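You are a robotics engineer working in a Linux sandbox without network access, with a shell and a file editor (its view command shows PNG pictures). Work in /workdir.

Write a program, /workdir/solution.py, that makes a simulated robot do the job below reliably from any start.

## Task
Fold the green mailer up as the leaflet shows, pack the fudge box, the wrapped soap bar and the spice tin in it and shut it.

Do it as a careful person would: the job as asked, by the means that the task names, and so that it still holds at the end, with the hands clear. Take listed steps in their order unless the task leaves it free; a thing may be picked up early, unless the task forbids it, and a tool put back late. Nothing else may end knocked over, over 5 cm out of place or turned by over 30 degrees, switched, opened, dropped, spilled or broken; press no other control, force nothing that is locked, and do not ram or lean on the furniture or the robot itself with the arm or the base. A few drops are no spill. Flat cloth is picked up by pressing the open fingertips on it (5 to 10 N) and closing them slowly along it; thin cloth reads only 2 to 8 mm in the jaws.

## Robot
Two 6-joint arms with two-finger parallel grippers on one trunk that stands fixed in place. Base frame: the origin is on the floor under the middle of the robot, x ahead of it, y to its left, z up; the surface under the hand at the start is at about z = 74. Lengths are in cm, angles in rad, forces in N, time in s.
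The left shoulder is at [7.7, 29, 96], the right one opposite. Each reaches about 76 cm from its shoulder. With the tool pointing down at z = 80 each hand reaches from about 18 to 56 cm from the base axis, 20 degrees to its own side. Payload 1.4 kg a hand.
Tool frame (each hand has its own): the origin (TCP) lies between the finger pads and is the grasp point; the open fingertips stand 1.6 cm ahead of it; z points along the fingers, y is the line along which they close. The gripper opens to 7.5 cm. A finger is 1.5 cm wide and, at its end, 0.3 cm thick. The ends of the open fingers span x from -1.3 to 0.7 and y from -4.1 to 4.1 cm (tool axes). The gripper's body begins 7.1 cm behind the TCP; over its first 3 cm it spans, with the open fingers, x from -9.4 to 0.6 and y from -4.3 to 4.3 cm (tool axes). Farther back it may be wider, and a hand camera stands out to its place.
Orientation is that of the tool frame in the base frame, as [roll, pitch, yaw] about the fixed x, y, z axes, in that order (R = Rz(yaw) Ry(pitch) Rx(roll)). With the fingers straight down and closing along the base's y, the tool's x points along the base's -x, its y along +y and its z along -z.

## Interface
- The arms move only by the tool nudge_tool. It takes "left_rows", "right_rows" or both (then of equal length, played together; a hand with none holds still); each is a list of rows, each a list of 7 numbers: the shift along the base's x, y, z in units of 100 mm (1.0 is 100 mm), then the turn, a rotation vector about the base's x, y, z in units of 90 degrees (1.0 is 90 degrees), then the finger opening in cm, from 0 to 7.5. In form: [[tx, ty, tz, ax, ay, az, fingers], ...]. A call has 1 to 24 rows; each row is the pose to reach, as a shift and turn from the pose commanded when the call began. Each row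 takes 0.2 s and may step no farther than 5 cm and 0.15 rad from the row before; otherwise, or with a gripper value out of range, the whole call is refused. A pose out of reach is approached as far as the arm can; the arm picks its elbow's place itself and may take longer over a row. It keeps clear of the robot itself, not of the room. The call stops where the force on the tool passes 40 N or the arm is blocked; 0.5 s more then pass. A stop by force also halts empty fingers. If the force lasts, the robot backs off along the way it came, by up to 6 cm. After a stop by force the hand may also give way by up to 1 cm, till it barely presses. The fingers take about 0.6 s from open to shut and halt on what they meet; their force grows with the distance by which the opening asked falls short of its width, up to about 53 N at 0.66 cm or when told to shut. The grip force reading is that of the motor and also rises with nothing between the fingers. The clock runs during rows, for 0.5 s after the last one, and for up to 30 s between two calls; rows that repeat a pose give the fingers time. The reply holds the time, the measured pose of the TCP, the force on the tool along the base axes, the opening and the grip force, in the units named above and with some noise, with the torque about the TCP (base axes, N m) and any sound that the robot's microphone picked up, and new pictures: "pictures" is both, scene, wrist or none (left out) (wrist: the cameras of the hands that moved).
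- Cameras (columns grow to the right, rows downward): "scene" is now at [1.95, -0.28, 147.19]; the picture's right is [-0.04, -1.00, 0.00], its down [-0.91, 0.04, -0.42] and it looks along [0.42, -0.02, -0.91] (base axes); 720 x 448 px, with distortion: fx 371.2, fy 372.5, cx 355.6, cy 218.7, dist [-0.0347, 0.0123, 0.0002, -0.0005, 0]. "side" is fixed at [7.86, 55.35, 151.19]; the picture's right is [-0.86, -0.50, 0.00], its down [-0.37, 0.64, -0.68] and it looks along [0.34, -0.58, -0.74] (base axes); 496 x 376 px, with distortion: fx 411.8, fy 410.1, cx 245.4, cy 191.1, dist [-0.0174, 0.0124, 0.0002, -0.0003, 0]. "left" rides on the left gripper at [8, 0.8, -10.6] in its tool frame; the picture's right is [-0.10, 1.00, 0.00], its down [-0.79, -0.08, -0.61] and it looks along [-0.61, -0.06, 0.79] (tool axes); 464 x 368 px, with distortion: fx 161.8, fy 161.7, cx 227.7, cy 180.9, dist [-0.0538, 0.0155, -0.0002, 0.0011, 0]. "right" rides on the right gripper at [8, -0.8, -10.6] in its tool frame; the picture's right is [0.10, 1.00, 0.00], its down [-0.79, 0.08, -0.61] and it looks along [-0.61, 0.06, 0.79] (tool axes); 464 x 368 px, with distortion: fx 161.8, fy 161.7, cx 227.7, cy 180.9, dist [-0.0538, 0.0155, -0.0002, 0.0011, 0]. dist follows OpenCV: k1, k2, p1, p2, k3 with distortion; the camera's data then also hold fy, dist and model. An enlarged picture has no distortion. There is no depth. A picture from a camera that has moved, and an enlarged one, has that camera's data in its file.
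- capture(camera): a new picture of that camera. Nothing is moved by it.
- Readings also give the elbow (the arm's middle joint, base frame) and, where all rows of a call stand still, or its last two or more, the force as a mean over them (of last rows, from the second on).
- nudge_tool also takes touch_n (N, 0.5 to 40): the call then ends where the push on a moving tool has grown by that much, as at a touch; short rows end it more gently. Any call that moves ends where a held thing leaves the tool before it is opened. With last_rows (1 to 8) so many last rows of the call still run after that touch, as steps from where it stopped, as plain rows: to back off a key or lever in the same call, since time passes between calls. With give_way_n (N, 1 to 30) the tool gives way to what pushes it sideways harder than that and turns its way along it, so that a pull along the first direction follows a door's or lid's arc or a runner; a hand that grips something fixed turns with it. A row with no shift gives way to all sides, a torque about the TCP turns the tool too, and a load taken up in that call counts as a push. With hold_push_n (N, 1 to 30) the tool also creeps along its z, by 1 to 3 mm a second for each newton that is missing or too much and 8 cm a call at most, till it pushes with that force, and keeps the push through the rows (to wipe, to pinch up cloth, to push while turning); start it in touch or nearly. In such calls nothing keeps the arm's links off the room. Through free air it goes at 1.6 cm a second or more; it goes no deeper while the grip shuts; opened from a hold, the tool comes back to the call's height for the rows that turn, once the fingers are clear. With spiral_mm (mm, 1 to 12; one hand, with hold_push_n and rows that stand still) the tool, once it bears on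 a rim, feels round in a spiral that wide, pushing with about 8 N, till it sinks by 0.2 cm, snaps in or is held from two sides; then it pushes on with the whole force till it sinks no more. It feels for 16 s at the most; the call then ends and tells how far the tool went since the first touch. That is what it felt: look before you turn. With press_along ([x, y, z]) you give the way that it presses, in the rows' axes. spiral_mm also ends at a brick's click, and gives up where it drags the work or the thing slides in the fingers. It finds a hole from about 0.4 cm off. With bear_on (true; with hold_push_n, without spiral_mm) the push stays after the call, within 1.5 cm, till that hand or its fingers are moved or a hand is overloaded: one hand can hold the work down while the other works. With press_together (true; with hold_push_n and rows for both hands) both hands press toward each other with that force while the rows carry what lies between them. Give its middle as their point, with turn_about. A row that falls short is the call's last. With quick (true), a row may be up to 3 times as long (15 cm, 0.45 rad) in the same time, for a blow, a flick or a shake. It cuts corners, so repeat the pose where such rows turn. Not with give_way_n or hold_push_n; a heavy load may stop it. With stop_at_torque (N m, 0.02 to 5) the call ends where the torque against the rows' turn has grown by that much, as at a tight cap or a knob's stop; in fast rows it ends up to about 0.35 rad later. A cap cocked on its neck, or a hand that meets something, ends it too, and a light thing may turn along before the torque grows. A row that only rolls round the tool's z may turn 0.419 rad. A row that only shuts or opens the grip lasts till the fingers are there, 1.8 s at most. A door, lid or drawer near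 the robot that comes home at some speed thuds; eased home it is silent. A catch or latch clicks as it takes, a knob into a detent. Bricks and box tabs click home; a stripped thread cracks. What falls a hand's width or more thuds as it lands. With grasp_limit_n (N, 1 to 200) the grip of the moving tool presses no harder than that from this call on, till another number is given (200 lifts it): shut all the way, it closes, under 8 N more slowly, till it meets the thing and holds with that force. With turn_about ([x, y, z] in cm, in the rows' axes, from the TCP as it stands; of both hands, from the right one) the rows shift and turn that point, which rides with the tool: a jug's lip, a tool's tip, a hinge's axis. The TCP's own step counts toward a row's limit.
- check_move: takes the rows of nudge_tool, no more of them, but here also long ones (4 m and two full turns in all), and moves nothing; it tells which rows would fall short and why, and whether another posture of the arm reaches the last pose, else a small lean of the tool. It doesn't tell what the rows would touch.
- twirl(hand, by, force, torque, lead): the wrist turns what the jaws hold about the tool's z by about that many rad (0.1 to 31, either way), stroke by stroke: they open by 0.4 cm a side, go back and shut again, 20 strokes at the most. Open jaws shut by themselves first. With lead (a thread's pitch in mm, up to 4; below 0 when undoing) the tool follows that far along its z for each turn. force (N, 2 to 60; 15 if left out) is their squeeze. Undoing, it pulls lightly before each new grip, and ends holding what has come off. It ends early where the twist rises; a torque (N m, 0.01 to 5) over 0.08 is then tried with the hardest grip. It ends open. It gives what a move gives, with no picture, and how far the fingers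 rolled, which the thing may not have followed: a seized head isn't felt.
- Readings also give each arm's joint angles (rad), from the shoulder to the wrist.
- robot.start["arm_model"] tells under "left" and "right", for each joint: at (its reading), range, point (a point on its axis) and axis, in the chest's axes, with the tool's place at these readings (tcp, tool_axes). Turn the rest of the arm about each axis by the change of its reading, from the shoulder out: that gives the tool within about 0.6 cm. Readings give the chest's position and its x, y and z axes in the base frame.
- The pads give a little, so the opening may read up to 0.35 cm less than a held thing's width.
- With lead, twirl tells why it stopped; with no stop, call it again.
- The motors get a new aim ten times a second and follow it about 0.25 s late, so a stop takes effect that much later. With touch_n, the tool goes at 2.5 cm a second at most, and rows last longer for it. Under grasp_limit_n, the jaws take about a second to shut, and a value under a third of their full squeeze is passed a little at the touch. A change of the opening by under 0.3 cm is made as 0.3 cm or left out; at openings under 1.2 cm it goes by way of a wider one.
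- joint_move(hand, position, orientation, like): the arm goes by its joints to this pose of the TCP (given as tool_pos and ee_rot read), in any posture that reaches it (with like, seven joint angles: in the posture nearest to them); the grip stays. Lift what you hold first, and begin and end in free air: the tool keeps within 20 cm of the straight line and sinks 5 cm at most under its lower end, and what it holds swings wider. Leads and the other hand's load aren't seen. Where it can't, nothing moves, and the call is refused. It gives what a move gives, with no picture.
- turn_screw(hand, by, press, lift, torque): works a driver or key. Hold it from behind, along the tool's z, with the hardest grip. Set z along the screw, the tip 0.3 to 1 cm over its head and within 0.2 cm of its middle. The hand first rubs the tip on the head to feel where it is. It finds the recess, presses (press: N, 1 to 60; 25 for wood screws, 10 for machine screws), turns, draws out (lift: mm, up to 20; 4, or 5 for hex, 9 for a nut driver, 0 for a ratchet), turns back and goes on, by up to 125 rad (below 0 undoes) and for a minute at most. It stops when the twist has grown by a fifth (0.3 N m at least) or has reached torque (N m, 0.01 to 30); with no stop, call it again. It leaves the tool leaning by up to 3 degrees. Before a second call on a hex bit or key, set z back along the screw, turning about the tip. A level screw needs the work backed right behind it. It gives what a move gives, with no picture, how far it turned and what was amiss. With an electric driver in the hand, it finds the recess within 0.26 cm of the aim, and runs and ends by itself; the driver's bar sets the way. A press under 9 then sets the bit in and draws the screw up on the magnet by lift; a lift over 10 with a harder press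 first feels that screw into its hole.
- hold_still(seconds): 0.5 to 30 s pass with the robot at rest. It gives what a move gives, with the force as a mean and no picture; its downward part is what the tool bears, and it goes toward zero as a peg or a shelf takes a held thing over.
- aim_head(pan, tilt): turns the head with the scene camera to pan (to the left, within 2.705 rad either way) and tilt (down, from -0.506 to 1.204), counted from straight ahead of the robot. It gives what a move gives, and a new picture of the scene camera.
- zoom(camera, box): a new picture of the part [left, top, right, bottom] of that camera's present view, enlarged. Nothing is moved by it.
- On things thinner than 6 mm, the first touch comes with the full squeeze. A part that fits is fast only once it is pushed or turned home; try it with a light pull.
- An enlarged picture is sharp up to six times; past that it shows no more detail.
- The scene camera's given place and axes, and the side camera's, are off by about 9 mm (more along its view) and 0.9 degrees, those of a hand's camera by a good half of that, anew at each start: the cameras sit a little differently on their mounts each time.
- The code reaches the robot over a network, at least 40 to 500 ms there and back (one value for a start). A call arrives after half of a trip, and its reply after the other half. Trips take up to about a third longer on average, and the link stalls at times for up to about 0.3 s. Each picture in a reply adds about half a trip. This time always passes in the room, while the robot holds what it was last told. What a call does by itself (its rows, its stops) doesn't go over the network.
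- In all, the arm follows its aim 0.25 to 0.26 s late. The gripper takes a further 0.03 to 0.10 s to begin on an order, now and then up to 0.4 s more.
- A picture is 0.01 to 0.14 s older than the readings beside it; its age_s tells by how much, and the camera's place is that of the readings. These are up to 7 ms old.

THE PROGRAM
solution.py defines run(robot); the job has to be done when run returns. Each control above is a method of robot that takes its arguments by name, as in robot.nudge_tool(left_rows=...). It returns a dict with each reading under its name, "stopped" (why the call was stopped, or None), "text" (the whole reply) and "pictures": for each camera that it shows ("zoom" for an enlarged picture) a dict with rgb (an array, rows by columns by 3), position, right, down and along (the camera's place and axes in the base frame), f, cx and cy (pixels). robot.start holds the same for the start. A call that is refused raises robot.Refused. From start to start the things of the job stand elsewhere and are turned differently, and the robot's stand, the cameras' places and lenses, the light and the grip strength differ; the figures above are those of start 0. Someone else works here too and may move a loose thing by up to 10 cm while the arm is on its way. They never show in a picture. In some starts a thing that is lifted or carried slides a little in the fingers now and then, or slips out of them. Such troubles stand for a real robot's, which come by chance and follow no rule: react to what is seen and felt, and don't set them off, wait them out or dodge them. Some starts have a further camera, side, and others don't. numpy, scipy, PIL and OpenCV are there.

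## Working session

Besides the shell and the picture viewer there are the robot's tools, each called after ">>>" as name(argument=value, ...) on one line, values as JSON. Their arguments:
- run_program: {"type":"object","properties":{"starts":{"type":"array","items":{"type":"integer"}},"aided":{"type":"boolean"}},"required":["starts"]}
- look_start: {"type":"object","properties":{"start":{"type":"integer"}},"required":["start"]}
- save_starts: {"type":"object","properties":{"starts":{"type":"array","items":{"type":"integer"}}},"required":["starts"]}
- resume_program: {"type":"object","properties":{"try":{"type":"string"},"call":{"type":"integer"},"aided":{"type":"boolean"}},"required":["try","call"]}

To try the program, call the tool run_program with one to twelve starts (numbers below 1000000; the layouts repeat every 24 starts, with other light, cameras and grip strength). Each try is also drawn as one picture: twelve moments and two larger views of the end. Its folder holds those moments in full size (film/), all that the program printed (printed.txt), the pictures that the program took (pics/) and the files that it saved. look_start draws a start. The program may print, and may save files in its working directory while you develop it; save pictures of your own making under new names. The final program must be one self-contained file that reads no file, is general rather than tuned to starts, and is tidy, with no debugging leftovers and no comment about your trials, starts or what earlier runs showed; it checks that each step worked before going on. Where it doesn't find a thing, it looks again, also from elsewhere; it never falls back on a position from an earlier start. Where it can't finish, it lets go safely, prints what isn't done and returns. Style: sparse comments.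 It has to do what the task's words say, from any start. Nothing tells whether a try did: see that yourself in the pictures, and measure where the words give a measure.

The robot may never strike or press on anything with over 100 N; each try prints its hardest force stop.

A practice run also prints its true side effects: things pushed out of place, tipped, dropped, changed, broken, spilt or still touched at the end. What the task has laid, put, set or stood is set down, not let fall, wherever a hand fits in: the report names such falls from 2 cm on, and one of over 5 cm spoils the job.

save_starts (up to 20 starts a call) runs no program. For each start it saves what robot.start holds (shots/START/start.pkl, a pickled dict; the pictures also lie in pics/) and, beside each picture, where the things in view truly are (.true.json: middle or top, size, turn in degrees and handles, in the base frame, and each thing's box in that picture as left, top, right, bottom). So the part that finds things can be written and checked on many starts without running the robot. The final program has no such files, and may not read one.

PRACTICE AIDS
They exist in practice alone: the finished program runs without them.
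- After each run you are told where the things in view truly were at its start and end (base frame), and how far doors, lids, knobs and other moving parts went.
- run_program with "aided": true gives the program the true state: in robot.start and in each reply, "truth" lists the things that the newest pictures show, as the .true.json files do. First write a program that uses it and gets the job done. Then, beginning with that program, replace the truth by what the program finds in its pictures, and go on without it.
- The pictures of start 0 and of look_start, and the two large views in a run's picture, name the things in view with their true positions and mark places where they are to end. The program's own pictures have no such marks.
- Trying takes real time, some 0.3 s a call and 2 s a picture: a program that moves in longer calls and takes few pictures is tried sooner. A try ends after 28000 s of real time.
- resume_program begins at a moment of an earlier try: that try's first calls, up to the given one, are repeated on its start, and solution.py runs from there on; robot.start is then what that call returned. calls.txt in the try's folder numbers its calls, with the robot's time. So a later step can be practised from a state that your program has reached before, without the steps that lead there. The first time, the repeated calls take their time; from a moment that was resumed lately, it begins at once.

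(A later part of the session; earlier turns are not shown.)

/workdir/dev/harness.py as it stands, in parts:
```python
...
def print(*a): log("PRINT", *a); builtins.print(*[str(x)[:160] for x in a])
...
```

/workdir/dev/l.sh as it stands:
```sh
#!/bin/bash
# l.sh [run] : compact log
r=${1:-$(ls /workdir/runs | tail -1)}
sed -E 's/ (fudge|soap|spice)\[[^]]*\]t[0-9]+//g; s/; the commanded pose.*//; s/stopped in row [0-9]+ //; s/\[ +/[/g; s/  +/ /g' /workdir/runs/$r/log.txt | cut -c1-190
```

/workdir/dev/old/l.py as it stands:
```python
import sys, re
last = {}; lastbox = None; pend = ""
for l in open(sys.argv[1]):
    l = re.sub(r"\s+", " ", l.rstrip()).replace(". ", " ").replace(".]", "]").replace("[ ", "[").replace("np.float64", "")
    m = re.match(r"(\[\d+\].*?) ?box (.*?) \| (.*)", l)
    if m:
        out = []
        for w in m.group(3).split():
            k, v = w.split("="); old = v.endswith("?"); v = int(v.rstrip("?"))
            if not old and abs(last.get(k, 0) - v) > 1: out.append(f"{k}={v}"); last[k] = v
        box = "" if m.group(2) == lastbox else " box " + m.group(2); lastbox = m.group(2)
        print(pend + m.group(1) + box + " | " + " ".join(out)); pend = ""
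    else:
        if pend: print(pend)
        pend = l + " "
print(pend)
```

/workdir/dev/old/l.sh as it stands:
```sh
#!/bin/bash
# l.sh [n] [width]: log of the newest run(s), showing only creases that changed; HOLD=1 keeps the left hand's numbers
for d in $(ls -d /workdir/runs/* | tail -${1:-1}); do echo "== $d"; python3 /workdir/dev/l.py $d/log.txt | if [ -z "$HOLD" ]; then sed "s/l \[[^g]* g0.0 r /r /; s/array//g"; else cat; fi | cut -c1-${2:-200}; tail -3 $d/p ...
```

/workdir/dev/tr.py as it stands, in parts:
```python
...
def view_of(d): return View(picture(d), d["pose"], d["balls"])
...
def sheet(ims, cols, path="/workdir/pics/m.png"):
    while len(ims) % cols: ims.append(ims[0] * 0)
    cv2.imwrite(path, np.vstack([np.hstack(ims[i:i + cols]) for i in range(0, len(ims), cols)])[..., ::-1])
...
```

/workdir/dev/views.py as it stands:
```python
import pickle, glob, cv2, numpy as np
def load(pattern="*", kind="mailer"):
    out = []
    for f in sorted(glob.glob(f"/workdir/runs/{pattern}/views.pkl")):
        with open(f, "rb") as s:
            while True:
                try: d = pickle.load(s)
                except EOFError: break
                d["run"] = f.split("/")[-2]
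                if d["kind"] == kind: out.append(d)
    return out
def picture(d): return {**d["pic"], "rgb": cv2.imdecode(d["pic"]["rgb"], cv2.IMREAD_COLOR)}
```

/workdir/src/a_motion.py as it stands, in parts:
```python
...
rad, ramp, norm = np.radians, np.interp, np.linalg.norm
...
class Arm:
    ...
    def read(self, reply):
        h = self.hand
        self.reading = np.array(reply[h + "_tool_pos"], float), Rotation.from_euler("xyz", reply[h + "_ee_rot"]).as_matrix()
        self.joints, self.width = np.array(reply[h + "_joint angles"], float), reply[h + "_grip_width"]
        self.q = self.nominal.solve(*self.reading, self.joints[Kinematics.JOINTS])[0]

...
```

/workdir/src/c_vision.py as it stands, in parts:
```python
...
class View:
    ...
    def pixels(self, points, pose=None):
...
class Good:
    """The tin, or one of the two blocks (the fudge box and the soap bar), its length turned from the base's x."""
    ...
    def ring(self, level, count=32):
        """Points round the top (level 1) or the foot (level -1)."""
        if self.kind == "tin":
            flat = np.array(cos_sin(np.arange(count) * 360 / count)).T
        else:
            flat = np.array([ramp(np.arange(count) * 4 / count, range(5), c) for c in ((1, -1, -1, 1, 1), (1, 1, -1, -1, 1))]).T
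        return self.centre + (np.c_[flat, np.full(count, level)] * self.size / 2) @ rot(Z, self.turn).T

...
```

```bash
cd /workdir; dev/l.sh | head -120
```

```text
== 2 start_creases () call 80 t 98
 [81] l[21.8 0.2 6.2] d[-0.2 -0.2 0.2] g7.5 r[21.7 -0.3 6.3] d[-0.1 0.3 0.1] g7.5 | box(30.9,4.9,-6) LI=39 RI=35
 [82] l[17.8 -0.4 2.3] d[-0.4 0.4 -0.5] g7.5 r[17.8 0.1 2.2] d[-0.3 -0.1 -0.4] g7.5 | 
 [83] l[17.5 -0.2 1.7] d[-0. 0.2 0.2] g0.2 r[17.3 0.4 1.8] d[0.1 -0.4 -0. ] g0.2 | box(31.1,5.2,-6) LT=6 LI=51 RT=6 RI=50
 [84] l[13.7 -1.7 1.7] d[-0.1 0.3 0.3] g0.2 r[21.3 2.5 2.1] d[0.2 -0.2 -0.1] g0.2 | box(31.0,1.4,-0) LI=45 RI=43
F [31. 0. 0.3 50. -12. ] tilt 1 centre [30.9, 1.3, 74.3] hand pitch 10 fz [-1.4, 0.3, 0.0]
 [85] l[13.7 -1. 2.5] d[0.1 1.1 -0.1] g0.2 r[21.2 3.2 2.4] d[0.1 0.8 -0.1] g0.2 | box(31.6,1.3,-0) base=-9 front=6 RO=-3 RI=48
F [33.1 -12. -0.5 50. -12. ] tilt 9 centre [31.6, 1.2, 75.4] hand pitch 0 fz [1.4, -0.9, 0.7]
 [86] l[13.7 -1. 2.8] d[0.3 2.6 -0.2] g0.2 r[21.2 3. 3.1] d[-0.1 2.4 -0.5] g0.2 | box(31.2,1.3,-0) base=-18 front=9 LO=-10 LT=2 LI=57 RO=-10 RT=2 RI=56
F [35.3 -25. -1.3 50. -12. ] tilt 18 centre [31.4, 1.2, 76.9] hand pitch -10 fz [0.3, -2.9, 6.5]
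 [87] l[13.4 0.3 3.7] d[0.7 2.9 0.2] g0.2 r[20.6 4.2 4.1] d[0.3 2.8 -0.2] g0.2 | base=-32 front=12 LO=-24 LI=70 RO=-24 RI=68
F [38.2 -42. -1.1 50. -12. ] tilt 32 centre [31.7, 1.3, 79.3] hand pitch -26 fz [-0.5, -2.3, 7.5]
 [88] l[13.1 2.6 4.7] d[1.2 1.8 -0. ] g0.2 r[19.5 6.3 5.2] d[1.3 2. -0.5] g0.2 | box(30.5,1.5,-0) base=-50 front=27 LO=-38 LI=80 RO=-38 RI=78
F [41. -58. -1. 50. -12.] tilt 50 centre [32.4, 1.4, 80.9] hand pitch -45 fz [-2.1, -1.2, 8.7]
 [89] l[13.9 1.7 5.4] d[0. -0.2 -0.1] g0.2 r[20.9 5.8 5.5] d[0.2 -0.5 -0.2] g0.2 | box(33.8,1.3,0) base=-26 front=11 LO=-7 LT=5 LI=52 RO=-7 RT=6 RI=51
F [35.5 -30. 1. 50. -12. ] tilt 26 centre [34.2, 1.2, 79.0] hand pitch -20 fz [-0.4, 0.1, 0.9]
 [90] l[13.4 -2.3 1.9] d[0. -0.1 -0.1] g0.2 r[21.2 1.9 2. ] d[0.2 -0.6 -0.2] g0.2 | box(30.4,1.3,-0) base=4 LO=-3 RO=-2
F [30 0 0 55 -12] tilt 4 centre [30.3, 1.2, 74.9] hand pitch 10 fz [-1.3, 0.4, 1.0]
 [91] l[13.6 -2.4 1.8] d[-0.2 0. 0. ] g1.5 r[21.5 1.6 1.8] d[-0.1 -0.2 -0. ] g1.5 | LI=48 RI=46
 [92] l[13.5 -2.7 1.5] d[-0.1 0.3 0.2] g1.5 r[21.5 1.1 1.5] d[-0.1 0.3 0.2] g1.5 | box(27.8,1.3,-0) LO=-6 RO=-5
 [93] l[13.4 -2.6 1.7] d[0. 0.2 0.1] g0.2 r[21.4 1.2 1.6] d[-0. 0.2 0.2] g0.2 | box(27.8,0.9,1) base=0 LI=54 RO=-2 RI=51
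 [94] l[13.1 -2.3 2. ] d[0.1 -0. -0.1] g0.2 r[21.1 1.5 2.1] d[0.1 -0.2 -0.1] g0.2 | LO=0 LI=58 RO=4 RI=54
F [30. 0. 0. 65. 12.] tilt 1 centre [28.0, 0.9, 74.3] hand pitch -11 fz [-0.3, -0.9, -0.6]
 [95] l[13.3 -1.5 2.9] d[-0.2 -0.8 -0. ] g0.2 r[21.1 2.3 2.8] d[0. -0.8 0. ] g0.2 | box(28.6,1.0,-0) base=14 back=8 lid=6 LO=-3 LI=62 RO=-0 RI=59
F [29.4 15. -0.5 65. 12. ] tilt 14 centre [28.6, 0.9, 76.1] hand pitch 2 fz [-1.7, -0.1, 0.9]
 [96] l[13.4 -0.9 3.7] d[-0.1 -0.8 0.2] g0.2 r[21. 3. 3.7] d[0.1 -1. 0.2] g0.2 | box(28.9,1.1,1) base=31 back=21 lid=10 LO=-9 LI=68 RO=-6 RI=64
F [28.7 33. -0.8 65. 12. ] tilt 31 centre [29.6, 1.0, 78.2] hand pitch 20 fz [-1.4, 0.5, 1.5]
 [97] l[13.5 -0.3 4.6] d[-0.1 -0.5 0.2] g0.2 r[20.9 3.5 4.6] d[0. -0.6 0.3] g0.2 | base=50 back=41
F [27.9 52. -0.8 65. 12. ] tilt 50 centre [30.5, 1.0, 79.6] hand pitch 39 fz [-1.0, 0.1, 1.6]
 [98] l[13.5 -1.3 5. ] d[-0. 0.2 0.1] g0.2 r[21.2 2.5 4.9] d[-0.1 0.1 0.2] g0.2 | box(28.4,1.0,-0) base=26 back=19 lid=2 LO=-4 LI=58 RO=-0 RI=54
F [30. 25. 1. 60. 12.] tilt 26 centre [28.9, 0.9, 78.7] hand pitch 15 fz [1.8, -0.1, -0.5]
 [99] l[13.9 -0.7 1.6] d[0.2 1.1 0.2] g0.2 r[21.6 3.2 1.5] d[-0.2 1. 0.3] g0.2 | box(29.7,0.9,-0) base=3 back=14 LI=43 RT=3 RI=40
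F [32.8 0. 0.3 42. 12. ] tilt 4 centre [29.6, 0.8, 74.9] hand pitch -6 fz [-0.7, 0.4, 0.6]
 [100] l[17.9 0.4 1.6] d[-0. 0.4 0.2] g2.5 r[17.8 0.5 1.7] d[0. 0.3 0.1] g2.5 | box(30.3,0.9,-0) base=14 LT=2
 [101] l[23.7 0.5 7.4] d[-0.1 -0.5 -0. ] g3.9 r[23.5 0.4 7.4] d[0.1 -0.4 -0.1] g3.9 | 
LOOK[103] (30.4,0.9,-0) s0.91 base=15 front=11 back=16 LI=39 RI=35
== 3 raise_back () call 103 t 136
 [104] l[10.1 -1. 8.7] d[-0.1 0.5 0.3] g0.0 r[10.2 -1. 8.9] d[-0.2 0.5 0.1] g0.0 | 
 [105] l[8.9 0.3 2. ] d[-0.1 0.3 0.3] g0.0 r[8.9 0.4 2. ] d[-0. 0.3 0.3] g0.0 | base=0 LI=40
 [106] l[8.9 0.4 0.3] d[-0.4 0.6 -0. ] g0.0 r[8.7 0.5 0.3] d[-0.2 0.5 0. ] g0.0 | LO=-0
 [107] l[9. 0.5 0.3] d[-0.5 1.7 -0. ] g0.0 r[8.9 0.7 0.3] d[-0.4 1.6 0. ] g0.0 | 
 [108] l[8.8 1.7 0.4] d[-0.3 0.9 -0.1] g0.0 r[8.9 1.7 0.3] d[-0.5 1. -0. ] g0.0 | box(31.1,0.8,-0) RI=37
 [109] l[8.7 2.3 0.4] d[-0.2 0.3 -0.1] g0.0 r[8.8 2.3 0.4] d[-0.4 0.4 -0.1] g0.0 | box(31.6,0.8,-0)
 [110] l[10. 0.9 9.3] d[0.3 -0.2 -0.2] g0.0 r[10. 0.9 9.2] d[0.4 -0.2 -0.1] g0.0 | box(32.1,1.3,1) base=13 LO=-4
LOOK[112] (32.1,1.3,0) s0.93 base=13 front=11 back=15 LI=38 RI=35
 [113] r[6.3 -3.4 10. ] d[0.1 0.4 0.2] g0.0 | lid=-1
 [114] r[5.7 -3.1 2.1] d[-0. 0.5 0.2] g0.0 | base=7
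 [115] r[5.4 -3.1 0.1] d[0.1 0.6 0.2] g0.0 | base=0 LO=-0
LOOK[116] (32.0,1.2,0) s0.95 front=10 back=14 LI=40 RI=36
 [117] l[16.8 18.8 6.1] d[-0.3 0.1 0.4] g0.0 | 
 [118] l[10.3 19. 0.5] d[-1.3 -0.1 1. ] g0.0 | box(32.3,1.1,-1) LW=3
 [119] l[10.2 19.1 0.6] d[-1.2 -0.2 0.9] g0.0 r[5.4 -2.8 0.2] d[0. 0.4 0.1] g0.0 | 
 [120] l[8.1 15. 7.7] d[-1. 0.3 1.3] g0.0 r[5.7 -2.6 0.1] d[-0.2 0.2 0.2] g0.0 | box(32.7,0.8,-4) back=39 lid=4 LW=39
 [121] l[7.3 8.6 12.3] d[-0.8 0.4 0.5] g0.0 r[5.7 -2.5 0.2] d[-0.2 0.1 0.1] g0.0 | back=84 LW=19
 [122] l[6.7 6.1 12.8] d[-0.2 -2.4 0.2] g0.0 r[5.6 -2.5 0.2] d[-0.2 0.2 0.1] g0.0 | back=97 lid=-0 flap=-5
 [123] r[5.7 -2.6 0.1] d[-0.2 0.2 0.2] g0.0 | 
 [124] l[18.2 15.7 13.4] d[-0.2 -0. 0.2] g0.0 | back=44
 [126] r[6. -2.9 10.3] d[0.4 0. -0.1] g0.0 | LO=-3
LOOK[128] (32.9,0.7,-5) s0.93 front=10 back=46 LI=38 RI=35
== 4 fold_front () call 128 t 189
 [129] l[8.9 -2.3 9.1] d[0.5 -0. -0.1] g0.0 r[9.5 -2.4 8.9] d[-0.1 0.1 0.1] g0.0 | 
 [130] l[8.3 -1.8 2. ] d[-0.2 0.7 0.2] g0.0 r[8.7 -1.6 1.8] d[-0.5 0.4 0.5] g0.0 | 
 [131] l[8.1 -1.5 0.4] d[-0.3 0.7 -0.1] g0.0 r[8.2 -1. 0.3] d[-0.4 0.2 0. ] g0.0 | LO=-0
 [132] l[8.4 -1.3 0.3] d[0.3 2.5 -0. ] g0.0 r[8.3 -0.8 0.3] d[-1.3 2.5 0. ] g0.0 | 
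 [133] l[9.6 4.3 0.5] d[-0.2 -1.1 -0.2] g0.0 r[5.5 4.5 0.4] d[0.7 -0.3 -0.1] g0.0 | box(37.7,1.9,-7) back=40
 [134] l[9.4 4.6 0.5] d[-0.1 -1.6 -0.2] g0.0 r[5.3 5. 0.4] d[0.9 -0.6 -0.1] g0.0 | 
 [135] l[9.4 4.5 0.5] d[0. -1.5 -0.2] g0.0 r[5.3 4.9 0.4] d[0.8 -0.6 -0.1] g0.0 | 
 [136] l[9.3 4.3 0.5] d[0.1 -1.3 -0.2] g0.0 r[5.5 4.9 0.4] d[0.7 -0.6 -0.1] g0.0 | 
 [137] l[10.5 2.7 9.3] d[0.2 0. -0.1] g0.0 r[6.8 3.3 9.1] d[0.4 0.2 0.1] g0.0 | LO=-3
LOOK[139] (38.0,1.9,-7) s0.93 front=9 back=42 LI=37 RI=35
 [140] l[6.9 1.5 9.8] d[0.2 0.2 -0. ] g0.0 | flap=-1
 [141] l[4.7 1.2 2.3] d[-0. 0.5 -0.1] g0.0 | 
 [142] l[4.4 1.1 -0.1] d[-0.4 0.6 0.4] g0.0 | LO=0
LOOK[143] (37.9,1.8,-7) s0.91 front=9 back=41 LI=39 RI=36 ERR LW:2/18
 [144] r[5.2 -10. 8. ] d[-0.2 0.1 0.4] g7.5 | 
 [145] r[5.1 -9.9 2.7] d[-0.1 0.1 0.3] g7.5 | 
 [146] r[5. -9.9 1.4] d[-0. 0.1 0. ] g7.5 | 
 [147] r[4.7 -7.5 1.7] d[0.3 -0.5 -0.2] g7.5 l[4.5 0.9 -0.3] d[-0.5 0.9 0.6] g0.0 | 
 [148] r[4.6 -6.5 4.2] d[0.4 -0.3 0.1] g7.5 l[4.5 0.9 -0.3] d[-0.5 1. 0.6] g0.0 | front=36
 [149] r[4.6 -4. 6.4] d[0.4 -1.1 -0.5] g6.7 l[4.5 1. -0.2] d[-0.5 0.9 0.5] g0.0 | front=70
 [150] r[4.7 -3.3 6. ] d[0.3 -0.6 -0.6] g5.0 l[4.5 1. -0.2] d[-0.4 0.8 0.5] g0.0 | front=87
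 [151] r[4.7 -1. 5.2] d[0.3 -0.9 -0.4] g4.1 l[4.5 0.9 -0.3] d[-0.4 0.9 0.6] g0.0 | front=120
 [152] r[4.7 0.1 4.2] d[0.3 -0.3 -0.7] g4.1 l[4.5 1.1 -0.1] d[-0.4 0.8 0.4] g0.0 | front=137 LFE=-3 RFE=-3
 [153] l[4.5 1.1 -0.1] d[-0.4 0.7 0.4] g0.0 | 
 [154] r[4.9 1.2 2.1] d[0.1 -0.7 0.5] g4.0 | front=161 LFE=-78 RFE=-78
 [155] r[4.8 -5.3 13.4] d[0.2 -0.2 -0. ] g5.5 | front=88 LFE=-39 RFE=-39
 [157] l[7.1 2. 9.6] d[0. -0.1 0.2] g0.0 | LO=-3
LOOK[159] (38.1,1.9,-7) s0.97 front=87 back=41 LI=37 LFE=-38 RI=35 RFE=-37
== 5 fold_back () call 159 t 253
 [160] l[9.2 -2.7 8.8] d[0.1 0.4 0.2] g0.0 r[9.4 -2.8 8.9] d[-0.1 0.4 0.1] g0.0 | 
 [161] l[8.4 -1.6 2.1] d[-0.3 0.5 0.2] g0.0 r[8.3 -1.7 2. ] d[-0.2 0.5 0.2] g0.0 | 
 [162] l[8.1 -1.1 0.4] d[-0.3 0.3 -0.1] g0.0 r[7.7 -1. 0.4] d[0.1 0.2 -0.1] g0.0 | LO=-0
 [163] l[8.3 -1.1 0.5] d[0.5 -1.5 -0.2] g0.0 r[7.6 -1.1 0.4] d[-0.8 -1.1 -0.1] g0.0 | 
 [164] l[9.6 -3.6 0.5] d[0.2 -1. -0.2] g0.0 r[6.2 -2.7 0.5] d[-0.3 -1. -0.2] g0.0 | box(36.4,3.3,-4)
 [165] l[10.4 -5.6 0.4] d[-0. -0.3 -0.1] g0.0 r[5.1 -4.1 0.5] d[0.1 -0.4 -0.2] g0.0 | box(35.0,4.3,-2)
 [166] l[10.3 -6. 0.4] d[-0. -0.1 -0.1] g0.0 r[4.6 -4.9 0.4] d[0.6 0.7 -0.1] g0.0 | box(34.7,4.5,-2)
 [167] l[10.3 -6.1 0.4] d[-0. -0.1 -0.1] g0.0 r[4.6 -4.9 0.4] d[0.6 0.6 -0.1] g0.0 | 
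 [168] l[10.3 -6. 0.4] d[0. -0.1 -0.1] g0.0 r[4.8 -4.7 0.4] d[0.4 0.5 -0.1] g0.0 | 
 [169] l[11.6 -7.2 9.2] d[-0. -0.5 -0.1] g0.0 r[6.2 -6. 9.3] d[0.3 -0. -0.2] g0.0 | LO=-3
LOOK[171] (34.8,4.5,-3) s0.97 front=87 back=41 LI=37 LFE=-38 RI=35 RFE=-38 ERR LW:3/18
 [172] r[21.2 -1.5 8. ] d[-0.3 0.5 0.7] g0.0 | 
 [173] r[16.8 -1.6 1.7] d[-0.2 0.6 0.3] g0.0 | 
 [174] r[16.2 -1.7 0. ] d[-0.6 0.7 0.3] g0.0 | 
LOOK[175] (35.0,4.6,-3) s0.97 front=87 back=41 LI=37 LFE=-38 RI=35 RFE=-37
 [176] l[17.5 16.9 5.1] d[-0.2 0.5 -0.1] g0.0 | 
 [177] l[8.6 13.8 6.8] d[0.1 0.8 -0.1] g0.0 r[16.4 -1.8 0. ] d[-0.6 0.7 0.3] g0.0 | back=43 LO=-8 LW=23
 [178] l[5.4 6.1 12.8] d[-0. 0.4 0.4] g0.0 r[16.3 -1.8 0. ] d[-0.6 0.7 0.3] g0.0 | back=88 lid=3 LW=18
 [179] l[3. -1.2 7. ] d[-0. 0.5 0.3] g0.0 r[16.3 -1.8 0. ] d[-0.6 0.7 0.3] g0.0 | back=136 lid=6
 [180] r[16.3 -1.8 0. ] d[-0.5 0.7 0.3] g0.0 | 
 [181] l[2.9 1.8 4.3] d[0.1 0.4 -0.8] g0.0 | lid=1 LBE=-3 RBE=-3
 [182] l[2.9 0.9 3.2] d[0.1 0.4 -0.2] g0.0 | back=148 LBE=-24 RBE=-24
 [184] l[17. 8.6 10.9] d[-0. -0. -0.1] g0.0 | back=84 LO=-2 LBE=-10 RBE=-10
 [186] r[21. -0.9 8.9] d[0. -0.2 -0.1] g0.0 | 
LOOK[188] (34.8,4.7,-3) s0.93 front=87 back=83 LI=37 LFE=-38 LBE=-10 LW=18 RI=35 RFE=-38 RBE=-10
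PRINT until here
PRINT steps 2 3 4 5 t 314
```

```bash
cd /workdir
python3 - <<'EOF' 2>&1 | grep -v Warn
exec(open('/workdir/dev/tr.py').read())
V=load(kind="wrist"); print(len(V))
ims=[]
for d in V[-8:]:
    v=view_of(d); im=(255*(picture(d)['rgb']/255.)**0.6).astype(np.uint8).copy(); im=cv2.resize(im,None,fx=2,fy=2)
    p,R=d['tool']
    for n,(c,t) in d['goods'].items():
        g=Good('tin' if 'tin' in n else 'block',c,t)
        if norm(c-p)<8:
            print(d['run'],d['n'],n,(c-p)@R)
            for q in v.pixels(g.ring(1)): cv2.circle(im,(int(q[0]*2+.5),int(q[1]*2+.5)),2,(255,0,0),-1)
    ims.append(im[200:650,230:690])
sheet(ims,4)
EOF
```

```text
8
086_start7 487 fudge box [-0.4 -0.3  1.3]
086_start7 510 wrapped soap bar [-0.4 -0.5  1.6]
086_start7 532 spice tin [-0.4  0.1  1.2]
088_start7 532 spice tin [-0.2  0.   1.2]
091_start3 614 fudge box [-0.8 -0.2  1.6]
091_start3 637 wrapped soap bar [-0.1 -0.   1.3]
091_start3 657 spice tin [-0.2  0.1  1.2]
091_start3 675 spice tin [-0.1  0.1  1.2]
```

View /workdir/pics/m.png

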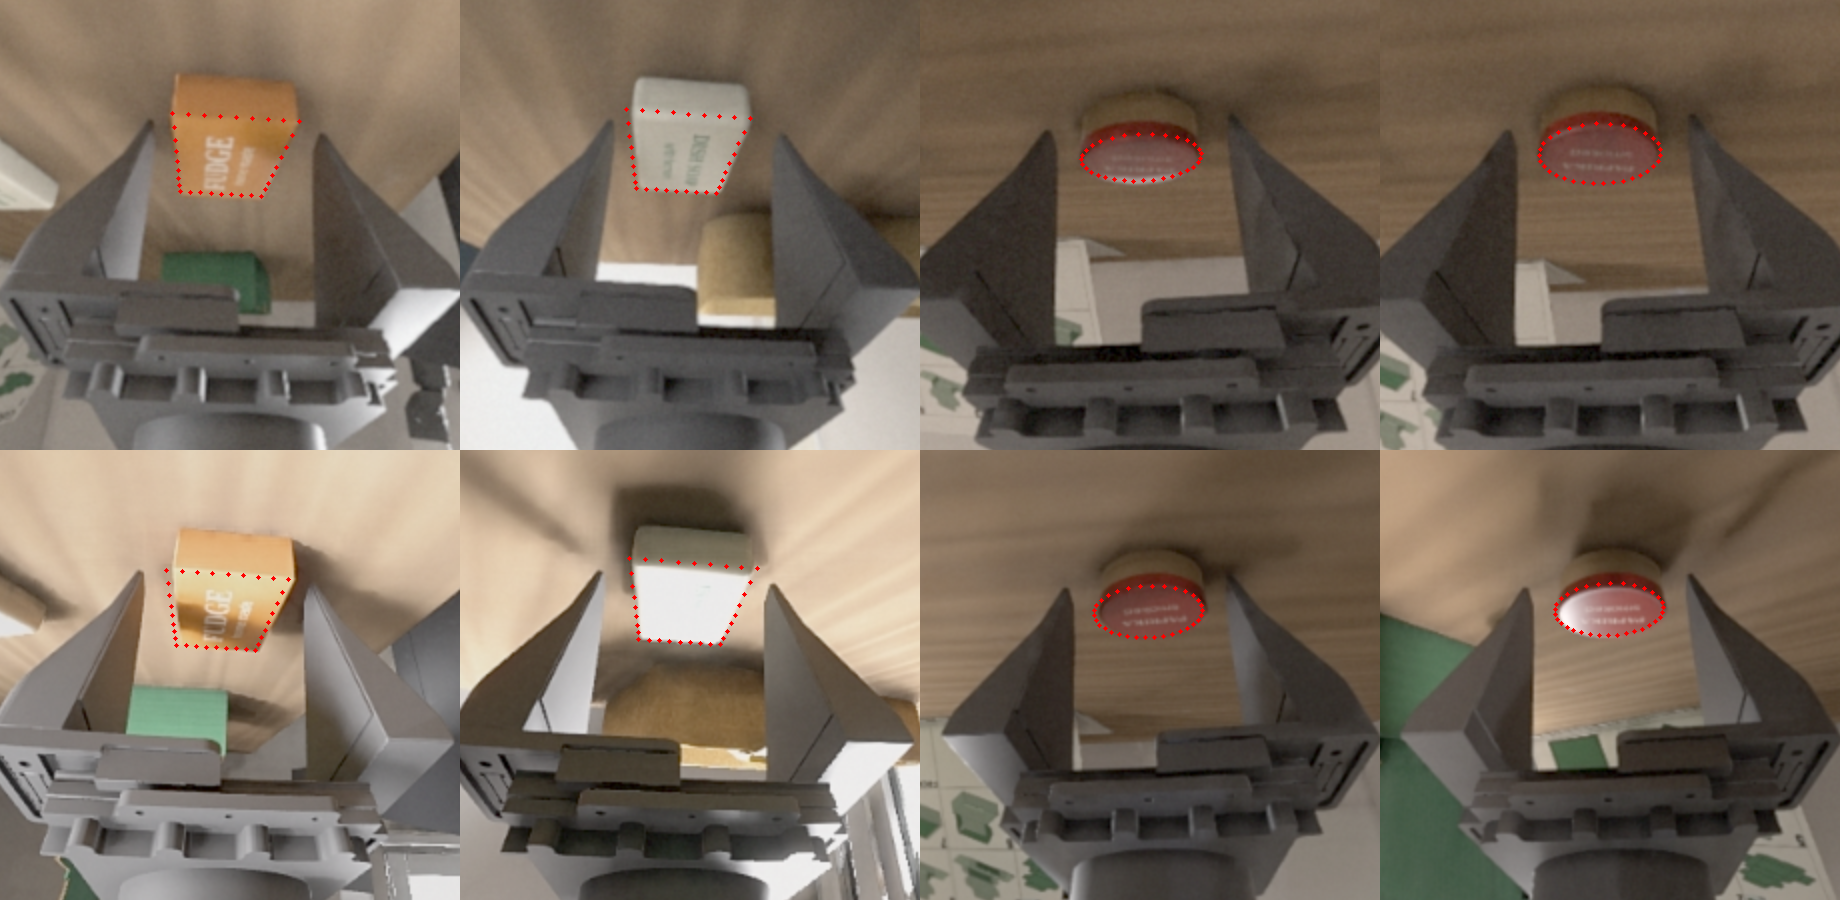

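```bash
cd /workdir && ls -la src dev && wc -l src/*
```

```text
dev:
total 188
drwxr-xr-x 3 agent agent  4096 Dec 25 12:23 .
drwxr-xr-x 9 agent agent  4096 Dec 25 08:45 ..
-rw-r--r-- 1 agent agent  5463 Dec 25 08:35 c1.py
-rw-r--r-- 1 agent agent  2568 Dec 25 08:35 c2.py
-rw-r--r-- 1 agent agent  1735 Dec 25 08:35 c3.py
-rw-r--r-- 1 agent agent  3688 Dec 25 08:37 c4.py
-rw-r--r-- 1 agent agent 13582 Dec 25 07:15 core.py
-rw-r--r-- 1 agent agent  5740 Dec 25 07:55 devtools.py
-rw-r--r-- 1 agent agent 11362 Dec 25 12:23 harness.py
-rwxr-xr-x 1 agent agent   245 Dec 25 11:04 l.sh
-rwxr-xr-x 1 agent agent   376 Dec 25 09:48 mk.sh
-rw-r--r-- 1 agent agent  4081 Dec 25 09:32 mock.py
-rw-r--r-- 1 agent agent   664 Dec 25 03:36 mont.py
drwxr-xr-x 2 agent agent  4096 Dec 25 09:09 old
-rw-r--r-- 1 agent agent  6253 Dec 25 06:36 plan.py
-rw-r--r-- 1 agent agent   812 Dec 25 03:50 rect.py
-rw-r--r-- 1 agent agent 48421 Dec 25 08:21 steps1.py
-rw-r--r-- 1 agent agent  1054 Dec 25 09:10 t10.py
-rw-r--r-- 1 agent agent   812 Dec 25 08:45 t6.py
-rw-r--r-- 1 agent agent  2516 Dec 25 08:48 t7.py
-rw-r--r-- 1 agent agent  2437 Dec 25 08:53 t8.py
-rw-r--r-- 1 agent agent  1068 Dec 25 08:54 t9.py
-rw-r--r-- 1 agent agent  1467 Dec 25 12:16 te.py
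-rw-r--r-- 1 agent agent  2214 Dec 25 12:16 tr.py
-rw-r--r-- 1 agent agent   375 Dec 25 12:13 ts.py
-rw-r--r-- 1 agent agent   498 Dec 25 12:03 views.py
-rw-r--r-- 1 agent agent  1605 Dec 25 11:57 x1.py
-rw-r--r-- 1 agent agent   664 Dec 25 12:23 x2.py

src:
total 108
drwxr-xr-x 2 agent agent  4096 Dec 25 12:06 .
drwxr-xr-x 9 agent agent  4096 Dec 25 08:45 ..
-rw-r--r-- 1 agent agent 13926 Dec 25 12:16 a_motion.py
-rw-r--r-- 1 agent agent  8235 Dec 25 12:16 b_model.py
-rw-r--r-- 1 agent agent 13127 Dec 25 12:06 c_vision.py
-rw-r--r-- 1 agent agent  8140 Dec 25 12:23 c_watch.py
-rw-r--r-- 1 agent agent  5491 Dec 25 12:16 d_eyes.py
-rw-r--r-- 1 agent agent  7896 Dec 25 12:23 e_poses.py
-rw-r--r-- 1 agent agent 32186 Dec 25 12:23 f_job.py
  328 src/a_motion.py
  165 src/b_model.py
  235 src/c_vision.py
  131 src/c_watch.py
  105 src/d_eyes.py
  176 src/e_poses.py
  628 src/f_job.py
 1768 total
```

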